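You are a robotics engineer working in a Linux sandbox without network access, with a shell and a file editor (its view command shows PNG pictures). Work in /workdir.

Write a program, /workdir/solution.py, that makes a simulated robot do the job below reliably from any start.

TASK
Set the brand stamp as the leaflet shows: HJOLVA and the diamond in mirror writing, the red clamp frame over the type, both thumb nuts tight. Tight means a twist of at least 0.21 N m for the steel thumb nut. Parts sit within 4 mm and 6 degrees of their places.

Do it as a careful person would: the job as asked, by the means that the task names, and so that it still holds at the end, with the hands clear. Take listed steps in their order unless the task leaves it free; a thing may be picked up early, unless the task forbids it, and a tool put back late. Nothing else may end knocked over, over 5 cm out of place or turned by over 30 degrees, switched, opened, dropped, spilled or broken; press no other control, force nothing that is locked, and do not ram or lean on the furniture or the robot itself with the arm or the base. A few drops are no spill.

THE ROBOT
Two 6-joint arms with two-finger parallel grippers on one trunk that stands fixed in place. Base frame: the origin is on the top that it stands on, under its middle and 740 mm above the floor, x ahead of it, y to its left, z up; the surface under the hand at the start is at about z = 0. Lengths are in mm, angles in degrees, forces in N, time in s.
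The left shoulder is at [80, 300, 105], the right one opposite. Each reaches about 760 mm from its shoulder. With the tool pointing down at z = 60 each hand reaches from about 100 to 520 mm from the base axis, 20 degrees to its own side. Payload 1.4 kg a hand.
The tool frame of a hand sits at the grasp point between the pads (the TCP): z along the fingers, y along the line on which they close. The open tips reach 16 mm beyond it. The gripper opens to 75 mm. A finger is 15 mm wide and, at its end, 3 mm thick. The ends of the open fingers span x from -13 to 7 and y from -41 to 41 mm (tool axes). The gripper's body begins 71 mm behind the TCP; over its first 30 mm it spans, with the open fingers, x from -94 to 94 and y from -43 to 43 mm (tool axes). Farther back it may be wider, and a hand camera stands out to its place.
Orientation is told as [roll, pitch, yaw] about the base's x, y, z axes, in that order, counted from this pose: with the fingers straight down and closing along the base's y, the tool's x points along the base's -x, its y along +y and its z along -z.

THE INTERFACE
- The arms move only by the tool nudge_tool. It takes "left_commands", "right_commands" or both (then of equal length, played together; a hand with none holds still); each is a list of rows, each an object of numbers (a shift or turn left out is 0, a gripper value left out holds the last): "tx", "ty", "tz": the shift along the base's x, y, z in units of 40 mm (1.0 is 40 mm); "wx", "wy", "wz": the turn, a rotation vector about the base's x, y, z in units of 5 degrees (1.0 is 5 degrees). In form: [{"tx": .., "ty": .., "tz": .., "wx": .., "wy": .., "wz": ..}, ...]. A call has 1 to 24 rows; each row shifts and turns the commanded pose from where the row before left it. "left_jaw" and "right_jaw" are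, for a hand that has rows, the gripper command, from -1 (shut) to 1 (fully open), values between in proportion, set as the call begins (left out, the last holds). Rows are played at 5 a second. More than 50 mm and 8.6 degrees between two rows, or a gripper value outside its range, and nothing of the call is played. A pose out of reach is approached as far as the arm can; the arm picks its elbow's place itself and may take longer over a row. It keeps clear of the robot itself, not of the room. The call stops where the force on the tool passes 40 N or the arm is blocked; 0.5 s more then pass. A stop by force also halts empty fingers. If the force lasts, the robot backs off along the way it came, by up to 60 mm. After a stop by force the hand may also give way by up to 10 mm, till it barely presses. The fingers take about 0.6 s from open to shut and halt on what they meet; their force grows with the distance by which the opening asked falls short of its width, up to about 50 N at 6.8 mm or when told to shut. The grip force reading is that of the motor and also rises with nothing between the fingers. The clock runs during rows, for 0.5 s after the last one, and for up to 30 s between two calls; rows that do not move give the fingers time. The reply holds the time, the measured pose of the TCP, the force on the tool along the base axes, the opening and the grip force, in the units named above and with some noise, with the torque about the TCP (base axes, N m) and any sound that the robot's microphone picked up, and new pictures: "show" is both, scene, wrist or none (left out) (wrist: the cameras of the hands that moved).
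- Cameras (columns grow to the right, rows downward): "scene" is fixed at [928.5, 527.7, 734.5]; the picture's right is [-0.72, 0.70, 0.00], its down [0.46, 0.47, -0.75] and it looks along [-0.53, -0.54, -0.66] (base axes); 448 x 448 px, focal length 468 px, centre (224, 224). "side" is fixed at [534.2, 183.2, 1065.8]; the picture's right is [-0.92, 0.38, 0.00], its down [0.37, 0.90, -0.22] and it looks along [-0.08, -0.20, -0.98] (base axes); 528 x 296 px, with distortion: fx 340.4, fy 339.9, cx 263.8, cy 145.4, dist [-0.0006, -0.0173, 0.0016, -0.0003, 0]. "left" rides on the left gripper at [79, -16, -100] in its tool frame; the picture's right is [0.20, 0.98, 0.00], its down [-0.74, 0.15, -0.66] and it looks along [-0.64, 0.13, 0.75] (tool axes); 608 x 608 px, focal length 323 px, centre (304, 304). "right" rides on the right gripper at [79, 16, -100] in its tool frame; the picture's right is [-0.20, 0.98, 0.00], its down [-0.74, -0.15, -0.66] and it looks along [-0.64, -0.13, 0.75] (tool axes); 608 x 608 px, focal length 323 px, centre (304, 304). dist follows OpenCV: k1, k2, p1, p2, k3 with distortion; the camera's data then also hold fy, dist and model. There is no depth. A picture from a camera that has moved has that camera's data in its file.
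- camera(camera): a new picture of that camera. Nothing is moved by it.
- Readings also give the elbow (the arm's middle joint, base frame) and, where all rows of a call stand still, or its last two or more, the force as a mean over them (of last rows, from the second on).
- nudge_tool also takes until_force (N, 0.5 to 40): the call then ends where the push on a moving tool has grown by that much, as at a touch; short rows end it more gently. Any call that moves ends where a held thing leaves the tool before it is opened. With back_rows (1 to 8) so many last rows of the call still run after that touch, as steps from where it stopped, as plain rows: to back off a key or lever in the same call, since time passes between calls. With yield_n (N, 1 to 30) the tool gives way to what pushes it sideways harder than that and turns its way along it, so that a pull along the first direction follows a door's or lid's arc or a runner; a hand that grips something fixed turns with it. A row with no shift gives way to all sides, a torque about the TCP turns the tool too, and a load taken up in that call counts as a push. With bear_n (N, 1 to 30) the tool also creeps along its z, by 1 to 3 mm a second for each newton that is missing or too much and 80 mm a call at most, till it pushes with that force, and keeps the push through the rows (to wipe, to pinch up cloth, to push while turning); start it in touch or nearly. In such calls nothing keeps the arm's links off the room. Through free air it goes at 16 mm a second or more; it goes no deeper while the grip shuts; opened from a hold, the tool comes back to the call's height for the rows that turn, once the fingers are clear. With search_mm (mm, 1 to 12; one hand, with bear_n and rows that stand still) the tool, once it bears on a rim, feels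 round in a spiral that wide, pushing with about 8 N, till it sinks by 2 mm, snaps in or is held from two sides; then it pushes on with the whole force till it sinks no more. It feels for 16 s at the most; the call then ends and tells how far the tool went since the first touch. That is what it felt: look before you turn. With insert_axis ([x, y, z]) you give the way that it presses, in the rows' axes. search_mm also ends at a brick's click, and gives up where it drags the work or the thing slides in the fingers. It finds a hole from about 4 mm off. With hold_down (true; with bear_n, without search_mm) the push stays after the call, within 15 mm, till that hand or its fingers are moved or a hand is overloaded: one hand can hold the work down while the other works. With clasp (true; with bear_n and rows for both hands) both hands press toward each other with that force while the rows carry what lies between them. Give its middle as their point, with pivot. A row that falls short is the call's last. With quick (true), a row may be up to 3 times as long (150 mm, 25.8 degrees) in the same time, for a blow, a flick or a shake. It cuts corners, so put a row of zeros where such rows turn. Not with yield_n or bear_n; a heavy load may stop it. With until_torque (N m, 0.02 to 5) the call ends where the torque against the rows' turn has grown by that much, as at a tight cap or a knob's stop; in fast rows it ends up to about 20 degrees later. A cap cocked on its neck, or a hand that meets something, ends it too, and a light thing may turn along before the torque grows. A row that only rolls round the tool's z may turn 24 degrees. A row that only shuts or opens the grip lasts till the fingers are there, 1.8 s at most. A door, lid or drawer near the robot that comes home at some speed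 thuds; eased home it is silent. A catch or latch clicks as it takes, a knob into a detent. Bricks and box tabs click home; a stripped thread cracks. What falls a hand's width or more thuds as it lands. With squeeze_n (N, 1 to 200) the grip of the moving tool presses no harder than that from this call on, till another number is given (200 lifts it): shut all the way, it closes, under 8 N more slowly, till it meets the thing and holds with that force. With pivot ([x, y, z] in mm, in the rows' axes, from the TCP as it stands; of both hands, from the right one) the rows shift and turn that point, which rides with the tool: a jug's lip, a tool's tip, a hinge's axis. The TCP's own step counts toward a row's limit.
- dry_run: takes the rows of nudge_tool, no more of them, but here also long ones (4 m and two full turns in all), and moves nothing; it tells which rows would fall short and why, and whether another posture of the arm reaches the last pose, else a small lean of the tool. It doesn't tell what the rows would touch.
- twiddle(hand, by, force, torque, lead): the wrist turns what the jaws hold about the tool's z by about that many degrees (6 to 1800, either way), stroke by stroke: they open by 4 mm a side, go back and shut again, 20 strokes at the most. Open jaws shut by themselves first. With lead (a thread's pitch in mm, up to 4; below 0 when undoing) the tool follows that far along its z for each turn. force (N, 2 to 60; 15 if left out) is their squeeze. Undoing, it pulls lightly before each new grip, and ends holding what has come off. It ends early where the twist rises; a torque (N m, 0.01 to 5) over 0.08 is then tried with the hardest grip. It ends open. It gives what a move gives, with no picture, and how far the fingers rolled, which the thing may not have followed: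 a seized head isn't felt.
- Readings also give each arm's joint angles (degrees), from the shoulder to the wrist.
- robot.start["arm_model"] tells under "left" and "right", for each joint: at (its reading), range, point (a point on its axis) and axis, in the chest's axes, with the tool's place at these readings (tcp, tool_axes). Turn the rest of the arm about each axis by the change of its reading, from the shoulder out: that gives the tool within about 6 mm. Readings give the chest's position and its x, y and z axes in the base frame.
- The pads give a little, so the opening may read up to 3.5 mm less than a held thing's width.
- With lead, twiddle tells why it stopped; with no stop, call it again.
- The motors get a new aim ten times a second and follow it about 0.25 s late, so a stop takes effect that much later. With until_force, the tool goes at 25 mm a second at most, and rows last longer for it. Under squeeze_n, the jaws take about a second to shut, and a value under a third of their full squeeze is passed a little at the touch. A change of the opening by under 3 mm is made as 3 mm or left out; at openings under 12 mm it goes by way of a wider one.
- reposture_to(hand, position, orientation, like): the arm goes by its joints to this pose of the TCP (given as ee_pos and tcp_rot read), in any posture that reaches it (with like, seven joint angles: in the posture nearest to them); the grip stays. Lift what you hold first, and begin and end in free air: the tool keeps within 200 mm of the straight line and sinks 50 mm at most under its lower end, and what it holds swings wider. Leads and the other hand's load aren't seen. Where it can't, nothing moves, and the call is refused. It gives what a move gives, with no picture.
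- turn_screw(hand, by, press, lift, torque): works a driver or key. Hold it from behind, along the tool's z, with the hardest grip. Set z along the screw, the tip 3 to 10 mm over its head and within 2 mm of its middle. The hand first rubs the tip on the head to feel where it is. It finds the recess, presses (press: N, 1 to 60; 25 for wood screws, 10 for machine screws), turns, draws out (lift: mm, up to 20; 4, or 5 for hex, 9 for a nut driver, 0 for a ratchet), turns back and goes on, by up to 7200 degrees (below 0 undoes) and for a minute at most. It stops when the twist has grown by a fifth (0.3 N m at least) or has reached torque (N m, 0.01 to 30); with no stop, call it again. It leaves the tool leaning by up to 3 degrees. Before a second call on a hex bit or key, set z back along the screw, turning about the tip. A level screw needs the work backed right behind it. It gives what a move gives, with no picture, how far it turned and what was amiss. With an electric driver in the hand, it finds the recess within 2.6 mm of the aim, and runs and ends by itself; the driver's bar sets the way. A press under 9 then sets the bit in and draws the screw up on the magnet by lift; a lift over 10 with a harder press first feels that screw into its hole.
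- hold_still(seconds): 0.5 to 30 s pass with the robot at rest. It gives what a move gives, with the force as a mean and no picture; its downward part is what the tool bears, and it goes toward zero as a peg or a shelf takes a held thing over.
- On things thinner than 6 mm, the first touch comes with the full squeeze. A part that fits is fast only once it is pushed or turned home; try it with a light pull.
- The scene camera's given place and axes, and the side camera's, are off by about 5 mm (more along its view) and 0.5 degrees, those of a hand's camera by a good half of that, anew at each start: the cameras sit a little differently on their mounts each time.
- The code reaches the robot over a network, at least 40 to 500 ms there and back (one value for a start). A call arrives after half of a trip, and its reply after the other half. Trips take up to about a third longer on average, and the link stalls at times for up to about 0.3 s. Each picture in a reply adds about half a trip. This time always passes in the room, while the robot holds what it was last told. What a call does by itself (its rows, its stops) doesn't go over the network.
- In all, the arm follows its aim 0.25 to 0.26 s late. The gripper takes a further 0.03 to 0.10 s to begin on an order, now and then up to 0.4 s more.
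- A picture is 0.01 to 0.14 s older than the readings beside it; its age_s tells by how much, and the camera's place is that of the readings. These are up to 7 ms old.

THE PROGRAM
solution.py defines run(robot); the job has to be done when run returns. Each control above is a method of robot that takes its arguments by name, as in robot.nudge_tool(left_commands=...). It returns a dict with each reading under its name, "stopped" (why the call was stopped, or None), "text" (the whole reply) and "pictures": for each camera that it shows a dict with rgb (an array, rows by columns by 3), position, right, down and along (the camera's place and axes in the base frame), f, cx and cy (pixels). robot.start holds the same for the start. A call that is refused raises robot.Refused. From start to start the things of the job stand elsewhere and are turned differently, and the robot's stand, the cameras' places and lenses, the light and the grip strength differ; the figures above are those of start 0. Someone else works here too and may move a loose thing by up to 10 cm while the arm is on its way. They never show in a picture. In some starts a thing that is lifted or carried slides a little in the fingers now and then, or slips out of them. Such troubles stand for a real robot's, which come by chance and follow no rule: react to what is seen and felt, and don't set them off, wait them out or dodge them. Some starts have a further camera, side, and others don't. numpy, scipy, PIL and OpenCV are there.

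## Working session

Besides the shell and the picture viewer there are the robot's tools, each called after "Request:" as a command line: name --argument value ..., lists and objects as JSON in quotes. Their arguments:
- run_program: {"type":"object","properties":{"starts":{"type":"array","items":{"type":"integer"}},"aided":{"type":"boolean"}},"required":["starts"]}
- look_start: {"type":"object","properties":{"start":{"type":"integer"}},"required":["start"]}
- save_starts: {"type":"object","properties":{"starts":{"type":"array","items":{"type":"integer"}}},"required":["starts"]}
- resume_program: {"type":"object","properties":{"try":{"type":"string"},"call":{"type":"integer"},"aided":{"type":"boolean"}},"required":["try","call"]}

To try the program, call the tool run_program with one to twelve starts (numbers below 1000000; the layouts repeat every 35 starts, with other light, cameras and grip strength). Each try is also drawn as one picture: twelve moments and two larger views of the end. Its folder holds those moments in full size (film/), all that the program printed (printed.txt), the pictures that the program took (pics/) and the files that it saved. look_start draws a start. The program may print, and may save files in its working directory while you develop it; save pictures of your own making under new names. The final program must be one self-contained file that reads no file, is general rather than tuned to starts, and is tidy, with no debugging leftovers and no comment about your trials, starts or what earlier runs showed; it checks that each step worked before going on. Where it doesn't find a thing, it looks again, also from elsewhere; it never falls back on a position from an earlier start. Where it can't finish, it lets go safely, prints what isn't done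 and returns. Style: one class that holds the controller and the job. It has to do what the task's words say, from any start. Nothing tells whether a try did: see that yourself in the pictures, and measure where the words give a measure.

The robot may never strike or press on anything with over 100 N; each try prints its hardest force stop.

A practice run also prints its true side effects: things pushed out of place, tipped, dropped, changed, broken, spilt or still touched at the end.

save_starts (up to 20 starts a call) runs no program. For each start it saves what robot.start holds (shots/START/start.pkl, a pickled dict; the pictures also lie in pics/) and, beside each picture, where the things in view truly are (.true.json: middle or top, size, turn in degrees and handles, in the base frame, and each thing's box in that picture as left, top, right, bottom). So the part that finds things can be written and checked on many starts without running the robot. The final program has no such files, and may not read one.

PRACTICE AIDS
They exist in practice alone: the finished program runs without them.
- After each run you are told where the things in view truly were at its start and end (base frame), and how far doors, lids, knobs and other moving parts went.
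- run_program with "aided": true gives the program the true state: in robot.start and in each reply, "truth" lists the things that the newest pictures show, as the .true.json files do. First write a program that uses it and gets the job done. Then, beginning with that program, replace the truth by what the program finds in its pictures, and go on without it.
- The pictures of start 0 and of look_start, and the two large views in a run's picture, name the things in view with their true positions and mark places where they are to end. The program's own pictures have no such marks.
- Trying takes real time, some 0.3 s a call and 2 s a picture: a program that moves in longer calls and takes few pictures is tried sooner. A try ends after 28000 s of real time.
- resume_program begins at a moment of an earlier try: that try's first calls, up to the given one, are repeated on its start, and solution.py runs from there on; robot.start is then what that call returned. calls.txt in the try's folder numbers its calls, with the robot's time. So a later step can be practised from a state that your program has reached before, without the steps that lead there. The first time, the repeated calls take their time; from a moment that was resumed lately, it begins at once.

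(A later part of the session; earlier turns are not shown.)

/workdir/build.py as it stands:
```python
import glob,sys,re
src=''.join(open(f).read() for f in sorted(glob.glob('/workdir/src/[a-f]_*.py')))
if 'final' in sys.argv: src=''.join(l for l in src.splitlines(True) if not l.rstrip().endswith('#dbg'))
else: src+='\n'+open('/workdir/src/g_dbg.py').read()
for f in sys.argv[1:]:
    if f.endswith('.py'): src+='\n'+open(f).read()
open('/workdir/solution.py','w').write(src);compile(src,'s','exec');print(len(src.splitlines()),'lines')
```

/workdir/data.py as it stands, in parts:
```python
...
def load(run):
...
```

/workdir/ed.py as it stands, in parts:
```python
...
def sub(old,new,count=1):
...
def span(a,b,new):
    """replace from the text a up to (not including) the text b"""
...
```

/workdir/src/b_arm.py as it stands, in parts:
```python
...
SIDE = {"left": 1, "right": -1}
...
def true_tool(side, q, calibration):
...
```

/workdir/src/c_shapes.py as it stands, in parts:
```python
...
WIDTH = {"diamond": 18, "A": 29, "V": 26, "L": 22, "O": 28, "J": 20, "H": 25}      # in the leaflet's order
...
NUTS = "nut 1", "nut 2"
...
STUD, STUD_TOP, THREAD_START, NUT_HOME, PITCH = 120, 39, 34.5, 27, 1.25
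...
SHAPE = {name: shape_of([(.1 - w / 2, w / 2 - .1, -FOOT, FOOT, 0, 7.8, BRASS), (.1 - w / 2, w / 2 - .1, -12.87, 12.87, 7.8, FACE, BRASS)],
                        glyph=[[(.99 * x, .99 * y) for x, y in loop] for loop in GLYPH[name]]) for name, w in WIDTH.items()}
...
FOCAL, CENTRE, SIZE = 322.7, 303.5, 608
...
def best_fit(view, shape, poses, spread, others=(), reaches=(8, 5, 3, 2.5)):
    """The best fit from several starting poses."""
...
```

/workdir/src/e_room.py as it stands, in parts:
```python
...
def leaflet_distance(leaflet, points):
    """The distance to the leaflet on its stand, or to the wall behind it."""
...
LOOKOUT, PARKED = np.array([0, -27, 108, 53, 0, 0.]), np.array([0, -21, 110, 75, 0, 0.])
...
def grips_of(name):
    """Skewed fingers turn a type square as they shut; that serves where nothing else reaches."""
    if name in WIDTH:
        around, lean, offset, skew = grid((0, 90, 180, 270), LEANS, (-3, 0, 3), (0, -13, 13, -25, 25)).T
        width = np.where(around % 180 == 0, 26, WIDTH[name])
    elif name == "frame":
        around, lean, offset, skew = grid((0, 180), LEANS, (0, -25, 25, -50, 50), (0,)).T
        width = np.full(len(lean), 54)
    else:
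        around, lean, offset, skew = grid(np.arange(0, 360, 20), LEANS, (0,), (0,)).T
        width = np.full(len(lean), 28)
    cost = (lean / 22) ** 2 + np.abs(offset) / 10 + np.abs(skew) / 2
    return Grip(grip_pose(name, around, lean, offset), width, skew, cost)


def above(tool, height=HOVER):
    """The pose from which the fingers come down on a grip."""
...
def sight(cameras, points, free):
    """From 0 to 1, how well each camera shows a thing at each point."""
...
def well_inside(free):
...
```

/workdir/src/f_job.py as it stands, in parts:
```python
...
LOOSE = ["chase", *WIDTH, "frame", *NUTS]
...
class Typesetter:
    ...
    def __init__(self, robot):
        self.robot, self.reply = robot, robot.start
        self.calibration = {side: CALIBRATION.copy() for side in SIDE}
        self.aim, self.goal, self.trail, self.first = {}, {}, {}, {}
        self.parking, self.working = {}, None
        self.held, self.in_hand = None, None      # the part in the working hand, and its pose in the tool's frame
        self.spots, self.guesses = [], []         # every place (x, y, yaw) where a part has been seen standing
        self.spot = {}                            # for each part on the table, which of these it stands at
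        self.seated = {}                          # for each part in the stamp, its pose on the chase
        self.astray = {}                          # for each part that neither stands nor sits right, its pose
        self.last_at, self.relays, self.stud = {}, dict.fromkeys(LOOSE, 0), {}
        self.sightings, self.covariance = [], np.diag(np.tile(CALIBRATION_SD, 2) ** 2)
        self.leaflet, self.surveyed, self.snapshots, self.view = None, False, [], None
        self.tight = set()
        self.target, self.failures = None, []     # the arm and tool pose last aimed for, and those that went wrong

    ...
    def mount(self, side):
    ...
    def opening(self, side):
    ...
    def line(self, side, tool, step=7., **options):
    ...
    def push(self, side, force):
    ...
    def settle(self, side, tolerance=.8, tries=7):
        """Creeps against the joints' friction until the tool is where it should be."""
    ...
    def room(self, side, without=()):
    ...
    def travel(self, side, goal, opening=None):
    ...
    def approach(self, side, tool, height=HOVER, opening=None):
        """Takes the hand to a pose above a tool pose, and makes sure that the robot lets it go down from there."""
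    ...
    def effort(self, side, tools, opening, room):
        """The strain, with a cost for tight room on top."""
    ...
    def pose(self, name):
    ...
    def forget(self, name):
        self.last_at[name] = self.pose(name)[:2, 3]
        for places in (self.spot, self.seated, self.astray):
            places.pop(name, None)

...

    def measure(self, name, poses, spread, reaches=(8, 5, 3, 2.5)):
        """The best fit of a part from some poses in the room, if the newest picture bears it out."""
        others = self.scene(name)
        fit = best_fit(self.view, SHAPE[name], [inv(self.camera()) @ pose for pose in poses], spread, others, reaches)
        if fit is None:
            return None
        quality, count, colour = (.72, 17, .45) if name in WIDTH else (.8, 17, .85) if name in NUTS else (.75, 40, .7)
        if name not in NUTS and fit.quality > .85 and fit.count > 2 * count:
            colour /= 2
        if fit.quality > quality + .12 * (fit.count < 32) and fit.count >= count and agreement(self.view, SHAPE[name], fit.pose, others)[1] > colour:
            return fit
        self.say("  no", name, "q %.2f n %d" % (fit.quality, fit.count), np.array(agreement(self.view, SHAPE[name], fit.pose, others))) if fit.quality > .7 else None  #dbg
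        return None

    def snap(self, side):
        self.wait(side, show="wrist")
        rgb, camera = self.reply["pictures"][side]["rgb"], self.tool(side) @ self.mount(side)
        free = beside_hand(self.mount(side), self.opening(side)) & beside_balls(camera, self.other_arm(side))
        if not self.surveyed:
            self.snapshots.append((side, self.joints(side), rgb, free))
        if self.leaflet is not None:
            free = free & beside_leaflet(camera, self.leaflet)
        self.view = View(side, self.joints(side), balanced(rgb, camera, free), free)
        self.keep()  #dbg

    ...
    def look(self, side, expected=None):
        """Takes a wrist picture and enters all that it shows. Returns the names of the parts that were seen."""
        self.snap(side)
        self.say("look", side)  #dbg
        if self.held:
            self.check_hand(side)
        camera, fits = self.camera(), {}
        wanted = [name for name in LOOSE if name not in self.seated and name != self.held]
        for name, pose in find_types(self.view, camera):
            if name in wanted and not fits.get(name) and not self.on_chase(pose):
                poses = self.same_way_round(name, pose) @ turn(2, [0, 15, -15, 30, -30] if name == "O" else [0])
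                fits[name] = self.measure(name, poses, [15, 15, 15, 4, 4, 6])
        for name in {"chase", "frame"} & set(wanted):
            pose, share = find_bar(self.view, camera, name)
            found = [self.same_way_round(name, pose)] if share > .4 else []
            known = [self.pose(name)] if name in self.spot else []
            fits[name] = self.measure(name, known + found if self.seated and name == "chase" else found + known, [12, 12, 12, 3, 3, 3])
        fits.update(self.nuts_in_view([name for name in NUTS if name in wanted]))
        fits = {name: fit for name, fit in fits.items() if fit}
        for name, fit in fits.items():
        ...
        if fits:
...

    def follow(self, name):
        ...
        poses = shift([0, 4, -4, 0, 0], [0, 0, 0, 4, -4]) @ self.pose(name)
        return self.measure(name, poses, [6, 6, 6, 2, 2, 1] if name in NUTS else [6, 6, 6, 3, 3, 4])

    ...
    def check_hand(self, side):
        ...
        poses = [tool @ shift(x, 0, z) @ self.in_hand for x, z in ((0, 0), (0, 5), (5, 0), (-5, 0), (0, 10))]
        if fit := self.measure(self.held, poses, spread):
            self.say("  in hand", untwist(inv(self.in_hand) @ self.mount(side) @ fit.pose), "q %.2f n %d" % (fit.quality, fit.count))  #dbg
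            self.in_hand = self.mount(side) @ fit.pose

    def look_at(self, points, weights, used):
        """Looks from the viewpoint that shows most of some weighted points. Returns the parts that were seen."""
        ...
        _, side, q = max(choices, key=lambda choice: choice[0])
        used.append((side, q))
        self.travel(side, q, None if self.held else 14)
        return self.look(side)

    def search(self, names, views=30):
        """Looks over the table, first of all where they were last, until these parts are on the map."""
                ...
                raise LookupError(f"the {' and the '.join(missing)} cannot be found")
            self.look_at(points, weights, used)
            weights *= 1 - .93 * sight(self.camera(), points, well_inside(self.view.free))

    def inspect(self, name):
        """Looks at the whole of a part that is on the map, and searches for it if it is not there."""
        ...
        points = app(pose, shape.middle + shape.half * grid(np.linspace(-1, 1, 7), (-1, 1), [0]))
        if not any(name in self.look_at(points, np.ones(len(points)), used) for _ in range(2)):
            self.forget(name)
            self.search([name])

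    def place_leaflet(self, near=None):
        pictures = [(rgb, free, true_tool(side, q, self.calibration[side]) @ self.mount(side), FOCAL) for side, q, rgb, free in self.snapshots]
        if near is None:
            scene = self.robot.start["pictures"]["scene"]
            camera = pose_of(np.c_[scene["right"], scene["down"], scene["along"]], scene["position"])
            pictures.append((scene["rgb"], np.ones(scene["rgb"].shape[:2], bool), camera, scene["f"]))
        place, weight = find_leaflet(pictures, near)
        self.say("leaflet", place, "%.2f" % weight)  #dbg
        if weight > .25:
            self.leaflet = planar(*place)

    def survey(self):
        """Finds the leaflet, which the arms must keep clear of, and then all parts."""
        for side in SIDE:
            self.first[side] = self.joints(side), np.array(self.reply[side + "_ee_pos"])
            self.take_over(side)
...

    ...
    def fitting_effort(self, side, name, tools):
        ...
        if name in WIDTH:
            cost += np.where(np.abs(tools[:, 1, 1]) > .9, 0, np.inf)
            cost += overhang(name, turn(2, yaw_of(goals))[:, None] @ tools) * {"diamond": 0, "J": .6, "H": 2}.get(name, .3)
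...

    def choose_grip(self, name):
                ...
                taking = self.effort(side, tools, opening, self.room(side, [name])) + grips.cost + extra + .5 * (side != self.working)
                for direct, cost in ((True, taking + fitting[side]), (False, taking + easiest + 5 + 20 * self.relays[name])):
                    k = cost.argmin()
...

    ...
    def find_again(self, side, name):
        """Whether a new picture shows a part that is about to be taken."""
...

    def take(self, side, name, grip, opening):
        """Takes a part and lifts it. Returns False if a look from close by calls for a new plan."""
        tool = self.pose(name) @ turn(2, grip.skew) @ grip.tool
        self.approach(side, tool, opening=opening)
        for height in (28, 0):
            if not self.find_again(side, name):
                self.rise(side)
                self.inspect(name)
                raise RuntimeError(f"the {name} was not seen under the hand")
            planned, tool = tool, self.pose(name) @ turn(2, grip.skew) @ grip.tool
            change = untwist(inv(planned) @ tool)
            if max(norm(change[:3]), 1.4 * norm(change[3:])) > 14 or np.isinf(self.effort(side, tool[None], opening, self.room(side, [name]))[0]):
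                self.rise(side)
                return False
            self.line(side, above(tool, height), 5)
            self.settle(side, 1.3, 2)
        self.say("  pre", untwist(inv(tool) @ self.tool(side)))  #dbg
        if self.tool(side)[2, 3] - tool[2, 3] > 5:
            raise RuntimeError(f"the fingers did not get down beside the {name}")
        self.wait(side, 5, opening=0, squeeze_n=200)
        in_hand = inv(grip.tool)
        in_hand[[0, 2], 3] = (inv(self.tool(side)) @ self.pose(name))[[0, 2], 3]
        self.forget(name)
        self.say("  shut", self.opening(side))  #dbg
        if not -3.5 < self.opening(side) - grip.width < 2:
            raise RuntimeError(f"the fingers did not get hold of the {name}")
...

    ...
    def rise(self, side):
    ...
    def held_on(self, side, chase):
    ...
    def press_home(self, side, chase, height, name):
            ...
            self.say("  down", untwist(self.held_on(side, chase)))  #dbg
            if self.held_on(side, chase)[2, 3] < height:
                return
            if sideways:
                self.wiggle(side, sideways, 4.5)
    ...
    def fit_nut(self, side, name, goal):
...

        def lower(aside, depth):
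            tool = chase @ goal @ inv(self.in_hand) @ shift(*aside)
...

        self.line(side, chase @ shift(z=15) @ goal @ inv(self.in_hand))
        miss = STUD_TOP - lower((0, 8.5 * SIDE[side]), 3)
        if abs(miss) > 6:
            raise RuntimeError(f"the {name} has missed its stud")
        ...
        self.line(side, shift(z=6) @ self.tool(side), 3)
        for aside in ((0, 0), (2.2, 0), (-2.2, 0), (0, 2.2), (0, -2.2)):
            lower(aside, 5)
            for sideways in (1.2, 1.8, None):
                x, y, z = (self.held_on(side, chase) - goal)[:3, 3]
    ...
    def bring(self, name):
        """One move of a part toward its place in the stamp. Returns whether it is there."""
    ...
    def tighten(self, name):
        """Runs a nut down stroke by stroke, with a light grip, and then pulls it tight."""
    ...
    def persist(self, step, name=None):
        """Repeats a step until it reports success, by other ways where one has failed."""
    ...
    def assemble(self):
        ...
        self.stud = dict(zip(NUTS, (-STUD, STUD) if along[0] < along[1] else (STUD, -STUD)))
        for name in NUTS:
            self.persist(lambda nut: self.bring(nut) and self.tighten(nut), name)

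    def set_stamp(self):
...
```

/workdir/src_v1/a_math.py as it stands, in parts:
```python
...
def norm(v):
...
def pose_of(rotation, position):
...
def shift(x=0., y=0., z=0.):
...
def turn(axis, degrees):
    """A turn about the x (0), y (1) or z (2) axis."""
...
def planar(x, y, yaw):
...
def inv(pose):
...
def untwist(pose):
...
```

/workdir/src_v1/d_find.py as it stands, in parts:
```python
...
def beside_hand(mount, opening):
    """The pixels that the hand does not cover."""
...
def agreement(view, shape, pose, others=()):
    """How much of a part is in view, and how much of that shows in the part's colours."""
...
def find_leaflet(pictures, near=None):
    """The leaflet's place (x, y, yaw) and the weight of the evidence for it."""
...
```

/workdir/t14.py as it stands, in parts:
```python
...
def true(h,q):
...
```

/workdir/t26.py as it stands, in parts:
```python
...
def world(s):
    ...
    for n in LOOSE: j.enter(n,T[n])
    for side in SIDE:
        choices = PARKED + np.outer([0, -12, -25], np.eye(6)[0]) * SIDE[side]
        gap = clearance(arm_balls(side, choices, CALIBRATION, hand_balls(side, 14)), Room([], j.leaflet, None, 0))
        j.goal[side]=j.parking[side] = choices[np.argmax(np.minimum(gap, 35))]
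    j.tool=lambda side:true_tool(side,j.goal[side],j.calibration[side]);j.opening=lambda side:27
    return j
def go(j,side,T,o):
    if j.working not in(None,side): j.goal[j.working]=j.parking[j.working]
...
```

```bash
cd /workdir && cat > p3.py <<'EOF'
from ed import *
# search
sub('''        self.last_at, self.relays, self.stud = {}, dict.fromkeys(LOOSE, 0), {}
''','''        self.last_at, self.glimpsed = {}, {}      # where parts that are off the map were last, and where they seemed to be
        self.confirmed = None                     # the part that a look from a good viewpoint has just found in its place
        self.relays, self.stud = dict.fromkeys(LOOSE, 0), {}
''')
sub('''                fits[name] = self.measure(name, poses, [15, 15, 15, 4, 4, 6])
''','''                fits[name] = self.measure(name, poses, [15, 15, 15, 4, 4, 6])
                self.glimpsed[name] = pose[:2, 3]
''')
sub('''        used.append((side, q))
        self.travel(side, q, None if self.held else 14)
''','''        used.append((side, q))
        self.travel(side, q, None if self.held else 14)
''')
sub('''            self.look_at(points, weights, used)
            weights *= 1 - .93 * sight(self.camera(), points, well_inside(self.view.free))
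''','''            hints = [norm(points[:, :2] - self.glimpsed.pop(name)) < 30 for name in missing if name in self.glimpsed]
            self.look_at(points, weights + .1 * weights.sum() * sum(hints), used)
            for share, free in ((.85, self.view.free), (.55, beside_hand(self.mount(self.view.side), 14))):
                weights *= 1 - share * sight(self.camera(), points, well_inside(free))
''')
sub('''        self.last_at[name] = self.pose(name)[:2, 3]
        for places in (self.spot, self.seated, self.astray):
''','''        self.last_at[name] = self.pose(name)[:2, 3]
        for places in (self.spot, self.seated, self.astray, self.glimpsed):
''')
sub('''        if not any(name in self.look_at(points, np.ones(len(points)), used) for _ in range(2)):
            self.forget(name)
            self.search([name])
''','''        if not any(name in self.look_at(points, np.ones(len(points)), used, name) for _ in range(2)):
            self.forget(name)
            self.search([name])
        self.confirmed = name
''')
sub('def look_at(self, points, weights, used):','def look_at(self, points, weights, used, expected=None):')
sub('''        self.travel(side, q, None if self.held else 14)
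        return self.look(side)
''','''        self.travel(side, q, None if self.held else 14)
        return self.look(side, expected)
''')
# leaflet
span('    def place_leaflet(self, near=None):','    def survey(self):','''    def place_leaflet(self, near=None):
        """Matches the leaflet's print to the pictures so far; to one arm's alone if the two arms' do not agree."""
        scene = self.robot.start["pictures"]["scene"]
        camera = pose_of(np.c_[scene["right"], scene["down"], scene["along"]], scene["position"])
        fixed = [(scene["rgb"], np.ones(scene["rgb"].shape[:2], bool), camera, scene["f"])] * (near is None)
        for sides in (SIDE, ["left"], ["right"]):
            pictures = [(rgb, free, true_tool(side, q, self.calibration[side]) @ self.mount(side), FOCAL)
                        for side, q, rgb, free in self.snapshots if side in sides]
            place, weight = find_leaflet(pictures + fixed, near)
            self.say("leaflet", sides, place, "%.2f" % weight)  #dbg
            if weight > .25:
                self.leaflet = planar(*place)
                return

''')
sub('''        for side in SIDE:
            self.snap(side)
        for swing, roll in ((22, 0), (38, 0), (22, 50), (22, -50)):
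            for side in SIDE:
                self.swing(side, [LOOKOUT + np.array([-swing, 0, 0, 0, 0, roll]) * SIDE[side]], opening=14)
                self.snap(side)
''','''        for side in SIDE:
            self.look(side)
        for swing, roll in ((22, 0), (38, 0), (22, 50), (22, -50)):
            for side in SIDE:
                self.swing(side, [LOOKOUT + np.array([-swing, 0, 0, 0, 0, roll]) * SIDE[side]], opening=14)
                self.look(side)
''')
sub('''        for side in SIDE:
            self.look(side)
        for side in SIDE:
            choices = PARKED''','''        for name in [name for name in self.spot if leaflet_distance(self.leaflet, self.pose(name)[:3, 3]) < -15]:
            del self.spot[name]
        for side in SIDE:
            choices = PARKED''')
# take
span('    def take(self, side, name, grip, opening):','        self.say("  pre"','''    def take(self, side, name, grip, opening):
        """Takes a part and lifts it. Returns False if a look from close by calls for a new plan."""
        tool = self.pose(name) @ turn(2, grip.skew) @ grip.tool
        self.approach(side, tool, opening=opening)
        sure, self.confirmed = self.confirmed == name, None
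        for height in (28, 0):
            sure |= self.find_again(side, name)
            if not sure or name not in (*self.spot, *self.astray):
                self.rise(side)
                self.inspect(name)
                raise RuntimeError(f"the {name} was not seen under the hand")
            planned, tool = tool, self.pose(name) @ turn(2, grip.skew) @ grip.tool
            change = untwist(inv(planned) @ tool)
            blocked = np.isinf(self.effort(side, tool[None], opening, self.room(side, [name]))[0])
            if blocked or max(norm(change[:3]), 1.4 * norm(change[3:])) > 14:
                self.rise(side)
                return False
            self.line(side, above(tool, height), 5)
            self.settle(side, 1.3, 2)
''')
sub('''        in_hand = inv(grip.tool)
''','''        wider = self.opening(side) - grip.width
        in_hand = inv(turn(2, np.sign(grip.skew) * np.clip((wider + .4) / .26, 0, abs(grip.skew))) @ grip.tool)
''')
sub('if not -3.5 < self.opening(side) - grip.width < 2:','if not -3.5 < wider < 2 + abs(grip.skew) / 3:')
sub('cost += np.where(np.abs(tools[:, 1, 1]) > .9, 0, np.inf)','cost += np.where(np.abs(tools[:, 1, 1]) > .99, 0, np.inf)')
sub('"""Skewed fingers turn a type square as they shut; that serves where nothing else reaches."""','"""All ways to hold a part. A skewed grip on a type serves to move it where nothing else reaches."""')
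sub('for direct, cost in ((True, taking + fitting[side]), (False,','for direct, cost in ((True, taking + fitting[side] + 5 * (grips.skew != 0)), (False,')
# measure
span('    def measure(self, name, poses, spread','    def snap(self, side):','''    def measure(self, name, poses, spread, reaches=(8, 5, 3, 2.5), known=False):
        """The best fit of a part from some poses in the room, if the newest picture bears it out."""
        others = self.scene(name)
        fit = best_fit(self.view, SHAPE[name], [inv(self.camera()) @ pose for pose in poses], spread, others, reaches)
        if fit is None:
            return None
        quality, count, colour = (.77, 17, .45) if name in WIDTH else (.8, 17, .85) if name in NUTS else (.75, 40, .7)
        if (known or name not in NUTS) and fit.quality > .85 and fit.count > 2 * count:
            colour /= 2
        sharp = fit.quality > quality + .1 * (fit.count < 32) and fit.count >= count
        if sharp and agreement(self.view, SHAPE[name], fit.pose, others)[1] > colour:
            return fit
        self.say("  no", name, "q %.2f n %d" % (fit.quality, fit.count), np.array(agreement(self.view, SHAPE[name], fit.pose, others))) if fit.quality > .6 else None  #dbg
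        return None

''')
sub('return self.measure(name, poses, [6, 6, 6, 2, 2, 1] if name in NUTS else [6, 6, 6, 3, 3, 4])','return self.measure(name, poses, [6, 6, 6, 2, 2, 1] if name in NUTS else [6, 6, 6, 3, 3, 4], known=True)')
sub('''        if fit := self.measure(self.held, poses, spread):
            self.say("  in hand", untwist(inv(self.in_hand) @ self.mount(side) @ fit.pose), "q %.2f n %d" % (fit.quality, fit.count))  #dbg
            self.in_hand = self.mount(side) @ fit.pose
''','''        if fit := self.measure(self.held, poses, spread, known=True):
            change = untwist(inv(self.in_hand) @ self.mount(side) @ fit.pose)
            self.say("  in hand", change, "q %.2f n %d" % (fit.quality, fit.count))  #dbg
            if fit.quality > .9 or max(norm(change[:3]), norm(change[3:])) < 8:
                self.in_hand = self.mount(side) @ fit.pose
''')
# nut
span('        def lower(aside, depth):','        self.line(side, chase @ shift(z=15)','''        def lower(aside, depth, drift):
            """Lowers the nut from above a point beside the stud. Returns how far it has strayed on the way."""
            tool = chase @ goal @ inv(self.in_hand) @ shift(*aside)
            self.line(side, shift(*-drift, 9) @ tool, 4)
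            self.settle(side, .7)
            self.say("  hover", untwist(self.held_on(side, chase)))  #dbg
            self.line(side, shift(*-drift, STUD_TOP - THREAD_START - depth) @ tool, 1.5)
            self.say("  land ", untwist(self.held_on(side, chase)))  #dbg
            strayed = (self.tool(side) - tool)[:2, 3]
            self.push(side, [0, 0, -2])
            self.say("  touch", untwist(self.held_on(side, chase)))  #dbg
            return np.clip(drift + .7 * strayed, -3, 3)

''')
sub('''        miss = STUD_TOP - lower((0, 8.5 * SIDE[side]), 3)
''','''        drift = lower((0, 8.5 * SIDE[side]), 3, np.zeros(2))
        miss = STUD_TOP - self.held_on(side, chase)[2, 3]
''')
sub('''        for aside in ((0, 0), (2.2, 0), (-2.2, 0), (0, 2.2), (0, -2.2)):
            lower(aside, 5)
''','''        for aside in ((0, 0), (0, 0), (1.6, 0), (-1.6, 0), (0, 1.6), (0, -1.6)):
            drift = lower(aside, 5, drift)
''')
sub('''            if self.held_on(side, chase)[2, 3] < height:
                return
''','''            if height - 22 < self.held_on(side, chase)[2, 3] < height:
                return
''')
sub('''        for name in NUTS:
            self.persist(lambda nut: self.bring(nut) and self.tighten(nut), name)
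''','''        for name in NUTS:
            self.persist(lambda nut: self.bring(nut) and self.tighten(nut), name)
''')
EOF
python3 p3.py && python3 build.py && python3 - <<'EOF'
import json
for s in (0,3,23,32):
    T=json.load(open(f'/workdir/shots/{s}/pics/000_scene.true.json'))['things']
    print(s,[(t['name'][:14],[round(c) for c in t['centre'][:2]],round(t.get('yaw',0))) for t in T])
EOF
cat t26.py
```

```text
1825 lines
0 [('stamp chase', [644, -152], -10), ('diamond type', [263, -133], 11), ('letter a type', [594, 17], -3), ('letter v type', [550, 146], -149), ('letter l type', [37, -141], -72), ('letter o type', [656, 87], -126), ('letter j type', [403, -183], 174), ('letter h type', [367, -99], -84), ('clamp frame', [368, 87], -1), ('steel thumb nu', [474, -45], -89), ('steel thumb nu', [80, 0], -148), ('leaflet', [411, -351], -177)]
3 [('stamp chase', [659, 14], 0), ('diamond type', [438, -39], -40), ('letter a type', [359, -159], 90), ('letter v type', [565, -192], 90), ('letter l type', [189, -114], -115), ('letter o type', [522, -119], -151), ('letter j type', [152, -2], 7), ('letter h type', [477, -205], 80), ('clamp frame', [247, 93], -170), ('steel thumb nu', [474, 20], 103), ('steel thumb nu', [274, -27], -165), ('leaflet', [444, -352], -177)]
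23 [('stamp chase', [470, -158], -167), ('diamond type', [337, -55], 22), ('letter a type', [525, 104], -49), ('letter v type', [711, 42], 129), ('letter l type', [203, -61], 75), ('letter o type', [489, -44], 166), ('letter j type', [208, 64], -48), ('letter h type', [377, 122], 38), ('clamp frame', [447, 25], -180), ('steel thumb nu', [701, -141], -57), ('steel thumb nu', [244, -149], 168), ('leaflet', [454, -353], -177), ('trial roll', [-100, -390], 140)]
32 [('stamp chase', [404, -84], -169), ('diamond type', [181, -223], -41), ('letter a type', [322, -198], 38), ('letter v type', [535, 208], -173), ('letter l type', [472, 147], -37), ('letter o type', [748, -2], 2), ('letter j type', [197, -144], -103), ('letter h type', [644, -176], 122), ('clamp frame', [452, 30], 180), ('steel thumb nu', [799, 131], 37), ('steel thumb nu', [222, 158], -15), ('leaflet', [455, -356], -178)]
import os;os.chdir('/tmp')
exec(open('/workdir/solution.py').read())
import json,sys,time
exec('def tname'+open('/workdir/lib.py').read().split('def tname')[1].split('def load_view')[0])
LF={5:(634,174,-94),7:(569,188,-86)}
def world(s):
    th=sum((json.load(open(f'/workdir/shots/{s}/pics/000_{c}.true.json'))['things'] for c in ('scene','side','left','right')),[])
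    seen=[];[seen.append(t) for t in th if t['centre'] not in [u['centre'] for u in seen]];T=truths(seen)
    class R: start=pickle.load(open(f'/workdir/shots/{s}/start.pkl','rb'))
    j=Typesetter(R);j.leaflet=T.get('leaflet',planar(*LF.get(s,(0,0,0))));j.surveyed=True
    for n in LOOSE: j.enter(n,T[n])
    for side in SIDE:
        choices = PARKED + np.outer([0, -12, -25], np.eye(6)[0]) * SIDE[side]
        gap = clearance(arm_balls(side, choices, CALIBRATION, hand_balls(side, 14)), Room([], j.leaflet, None, 0))
        j.goal[side]=j.parking[side] = choices[np.argmax(np.minimum(gap, 35))]
    j.tool=lambda side:true_tool(side,j.goal[side],j.calibration[side]);j.opening=lambda side:27
    return j
def go(j,side,T,o):
    if j.working not in(None,side): j.goal[j.working]=j.parking[j.working]
    j.working=side;q=j.joints_for(side,T);w=route(side,j.goal[side],q,j.calibration[side],j.balls(side,o),j.room(side));j.goal[side]=q
    return '!' if w is None else '~'*(len(w)-1)
if __name__=='__main__':
  for s in eval(sys.argv[1]):
    j=world(s);out=[];t0=time.time()
    along=[(inv(j.pose("chase"))@j.pose(n))[0,3] for n in NUTS];j.stud=dict(zip(NUTS,(-STUD,STUD) if along[0]<along[1] else (STUD,-STUD)))
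    for n in LOOSE[1:]:
        o=n[0]+n[-1]*(n in NUTS)+':'
        try:
          for k in range(4):
            side,g,op,direct=j.choose_grip(n);lean=np.degrees(np.arcsin(g.tool[2,0]))
            o+='%s%d%s'%(side[0],round(lean),'s%d'%g.skew if g.skew else '')+go(j,side,above(j.pose(n)@turn(2,g.skew)@g.tool),op)
            j.forget(n);j.held=n;j.in_hand=inv(g.tool)
            if direct:
                goal=j.fitting_effort(side,n,g.tool[None])[1][0];o+=go(j,side,j.pose('chase')@shift(z=60-goal[2,3])@goal@g.tool,27);j.held=None;j.seated[n]=goal
                if n in WIDTH and overhang(n,turn(2,yaw_of(goal))@g.tool)>2: o+='o%d'%overhang(n,turn(2,yaw_of(goal))@g.tool)
                break
            sp=j.choose_spot(side,n);o+=go(j,side,above(sp@g.tool),27)+'>';j.held=None;j.relays[n]+=1;j.enter(n,sp)
          if n in NUTS: h,l,a,b=j.choose_stroke(n);o+='[%s%d %d]'%(h[0],l,a-b)
        except (LookupError,RuntimeError) as e:
            o+='FAIL '+str(e)[:9];j.held=None
            if n not in j.seated:
                if n in j.spot: j.forget(n)
                j.seated[n]=j.goals(n)[0]
        out.append(o)
    print(s,' '.join(out),'%.0fs'%(time.time()-t0),flush=True)
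```

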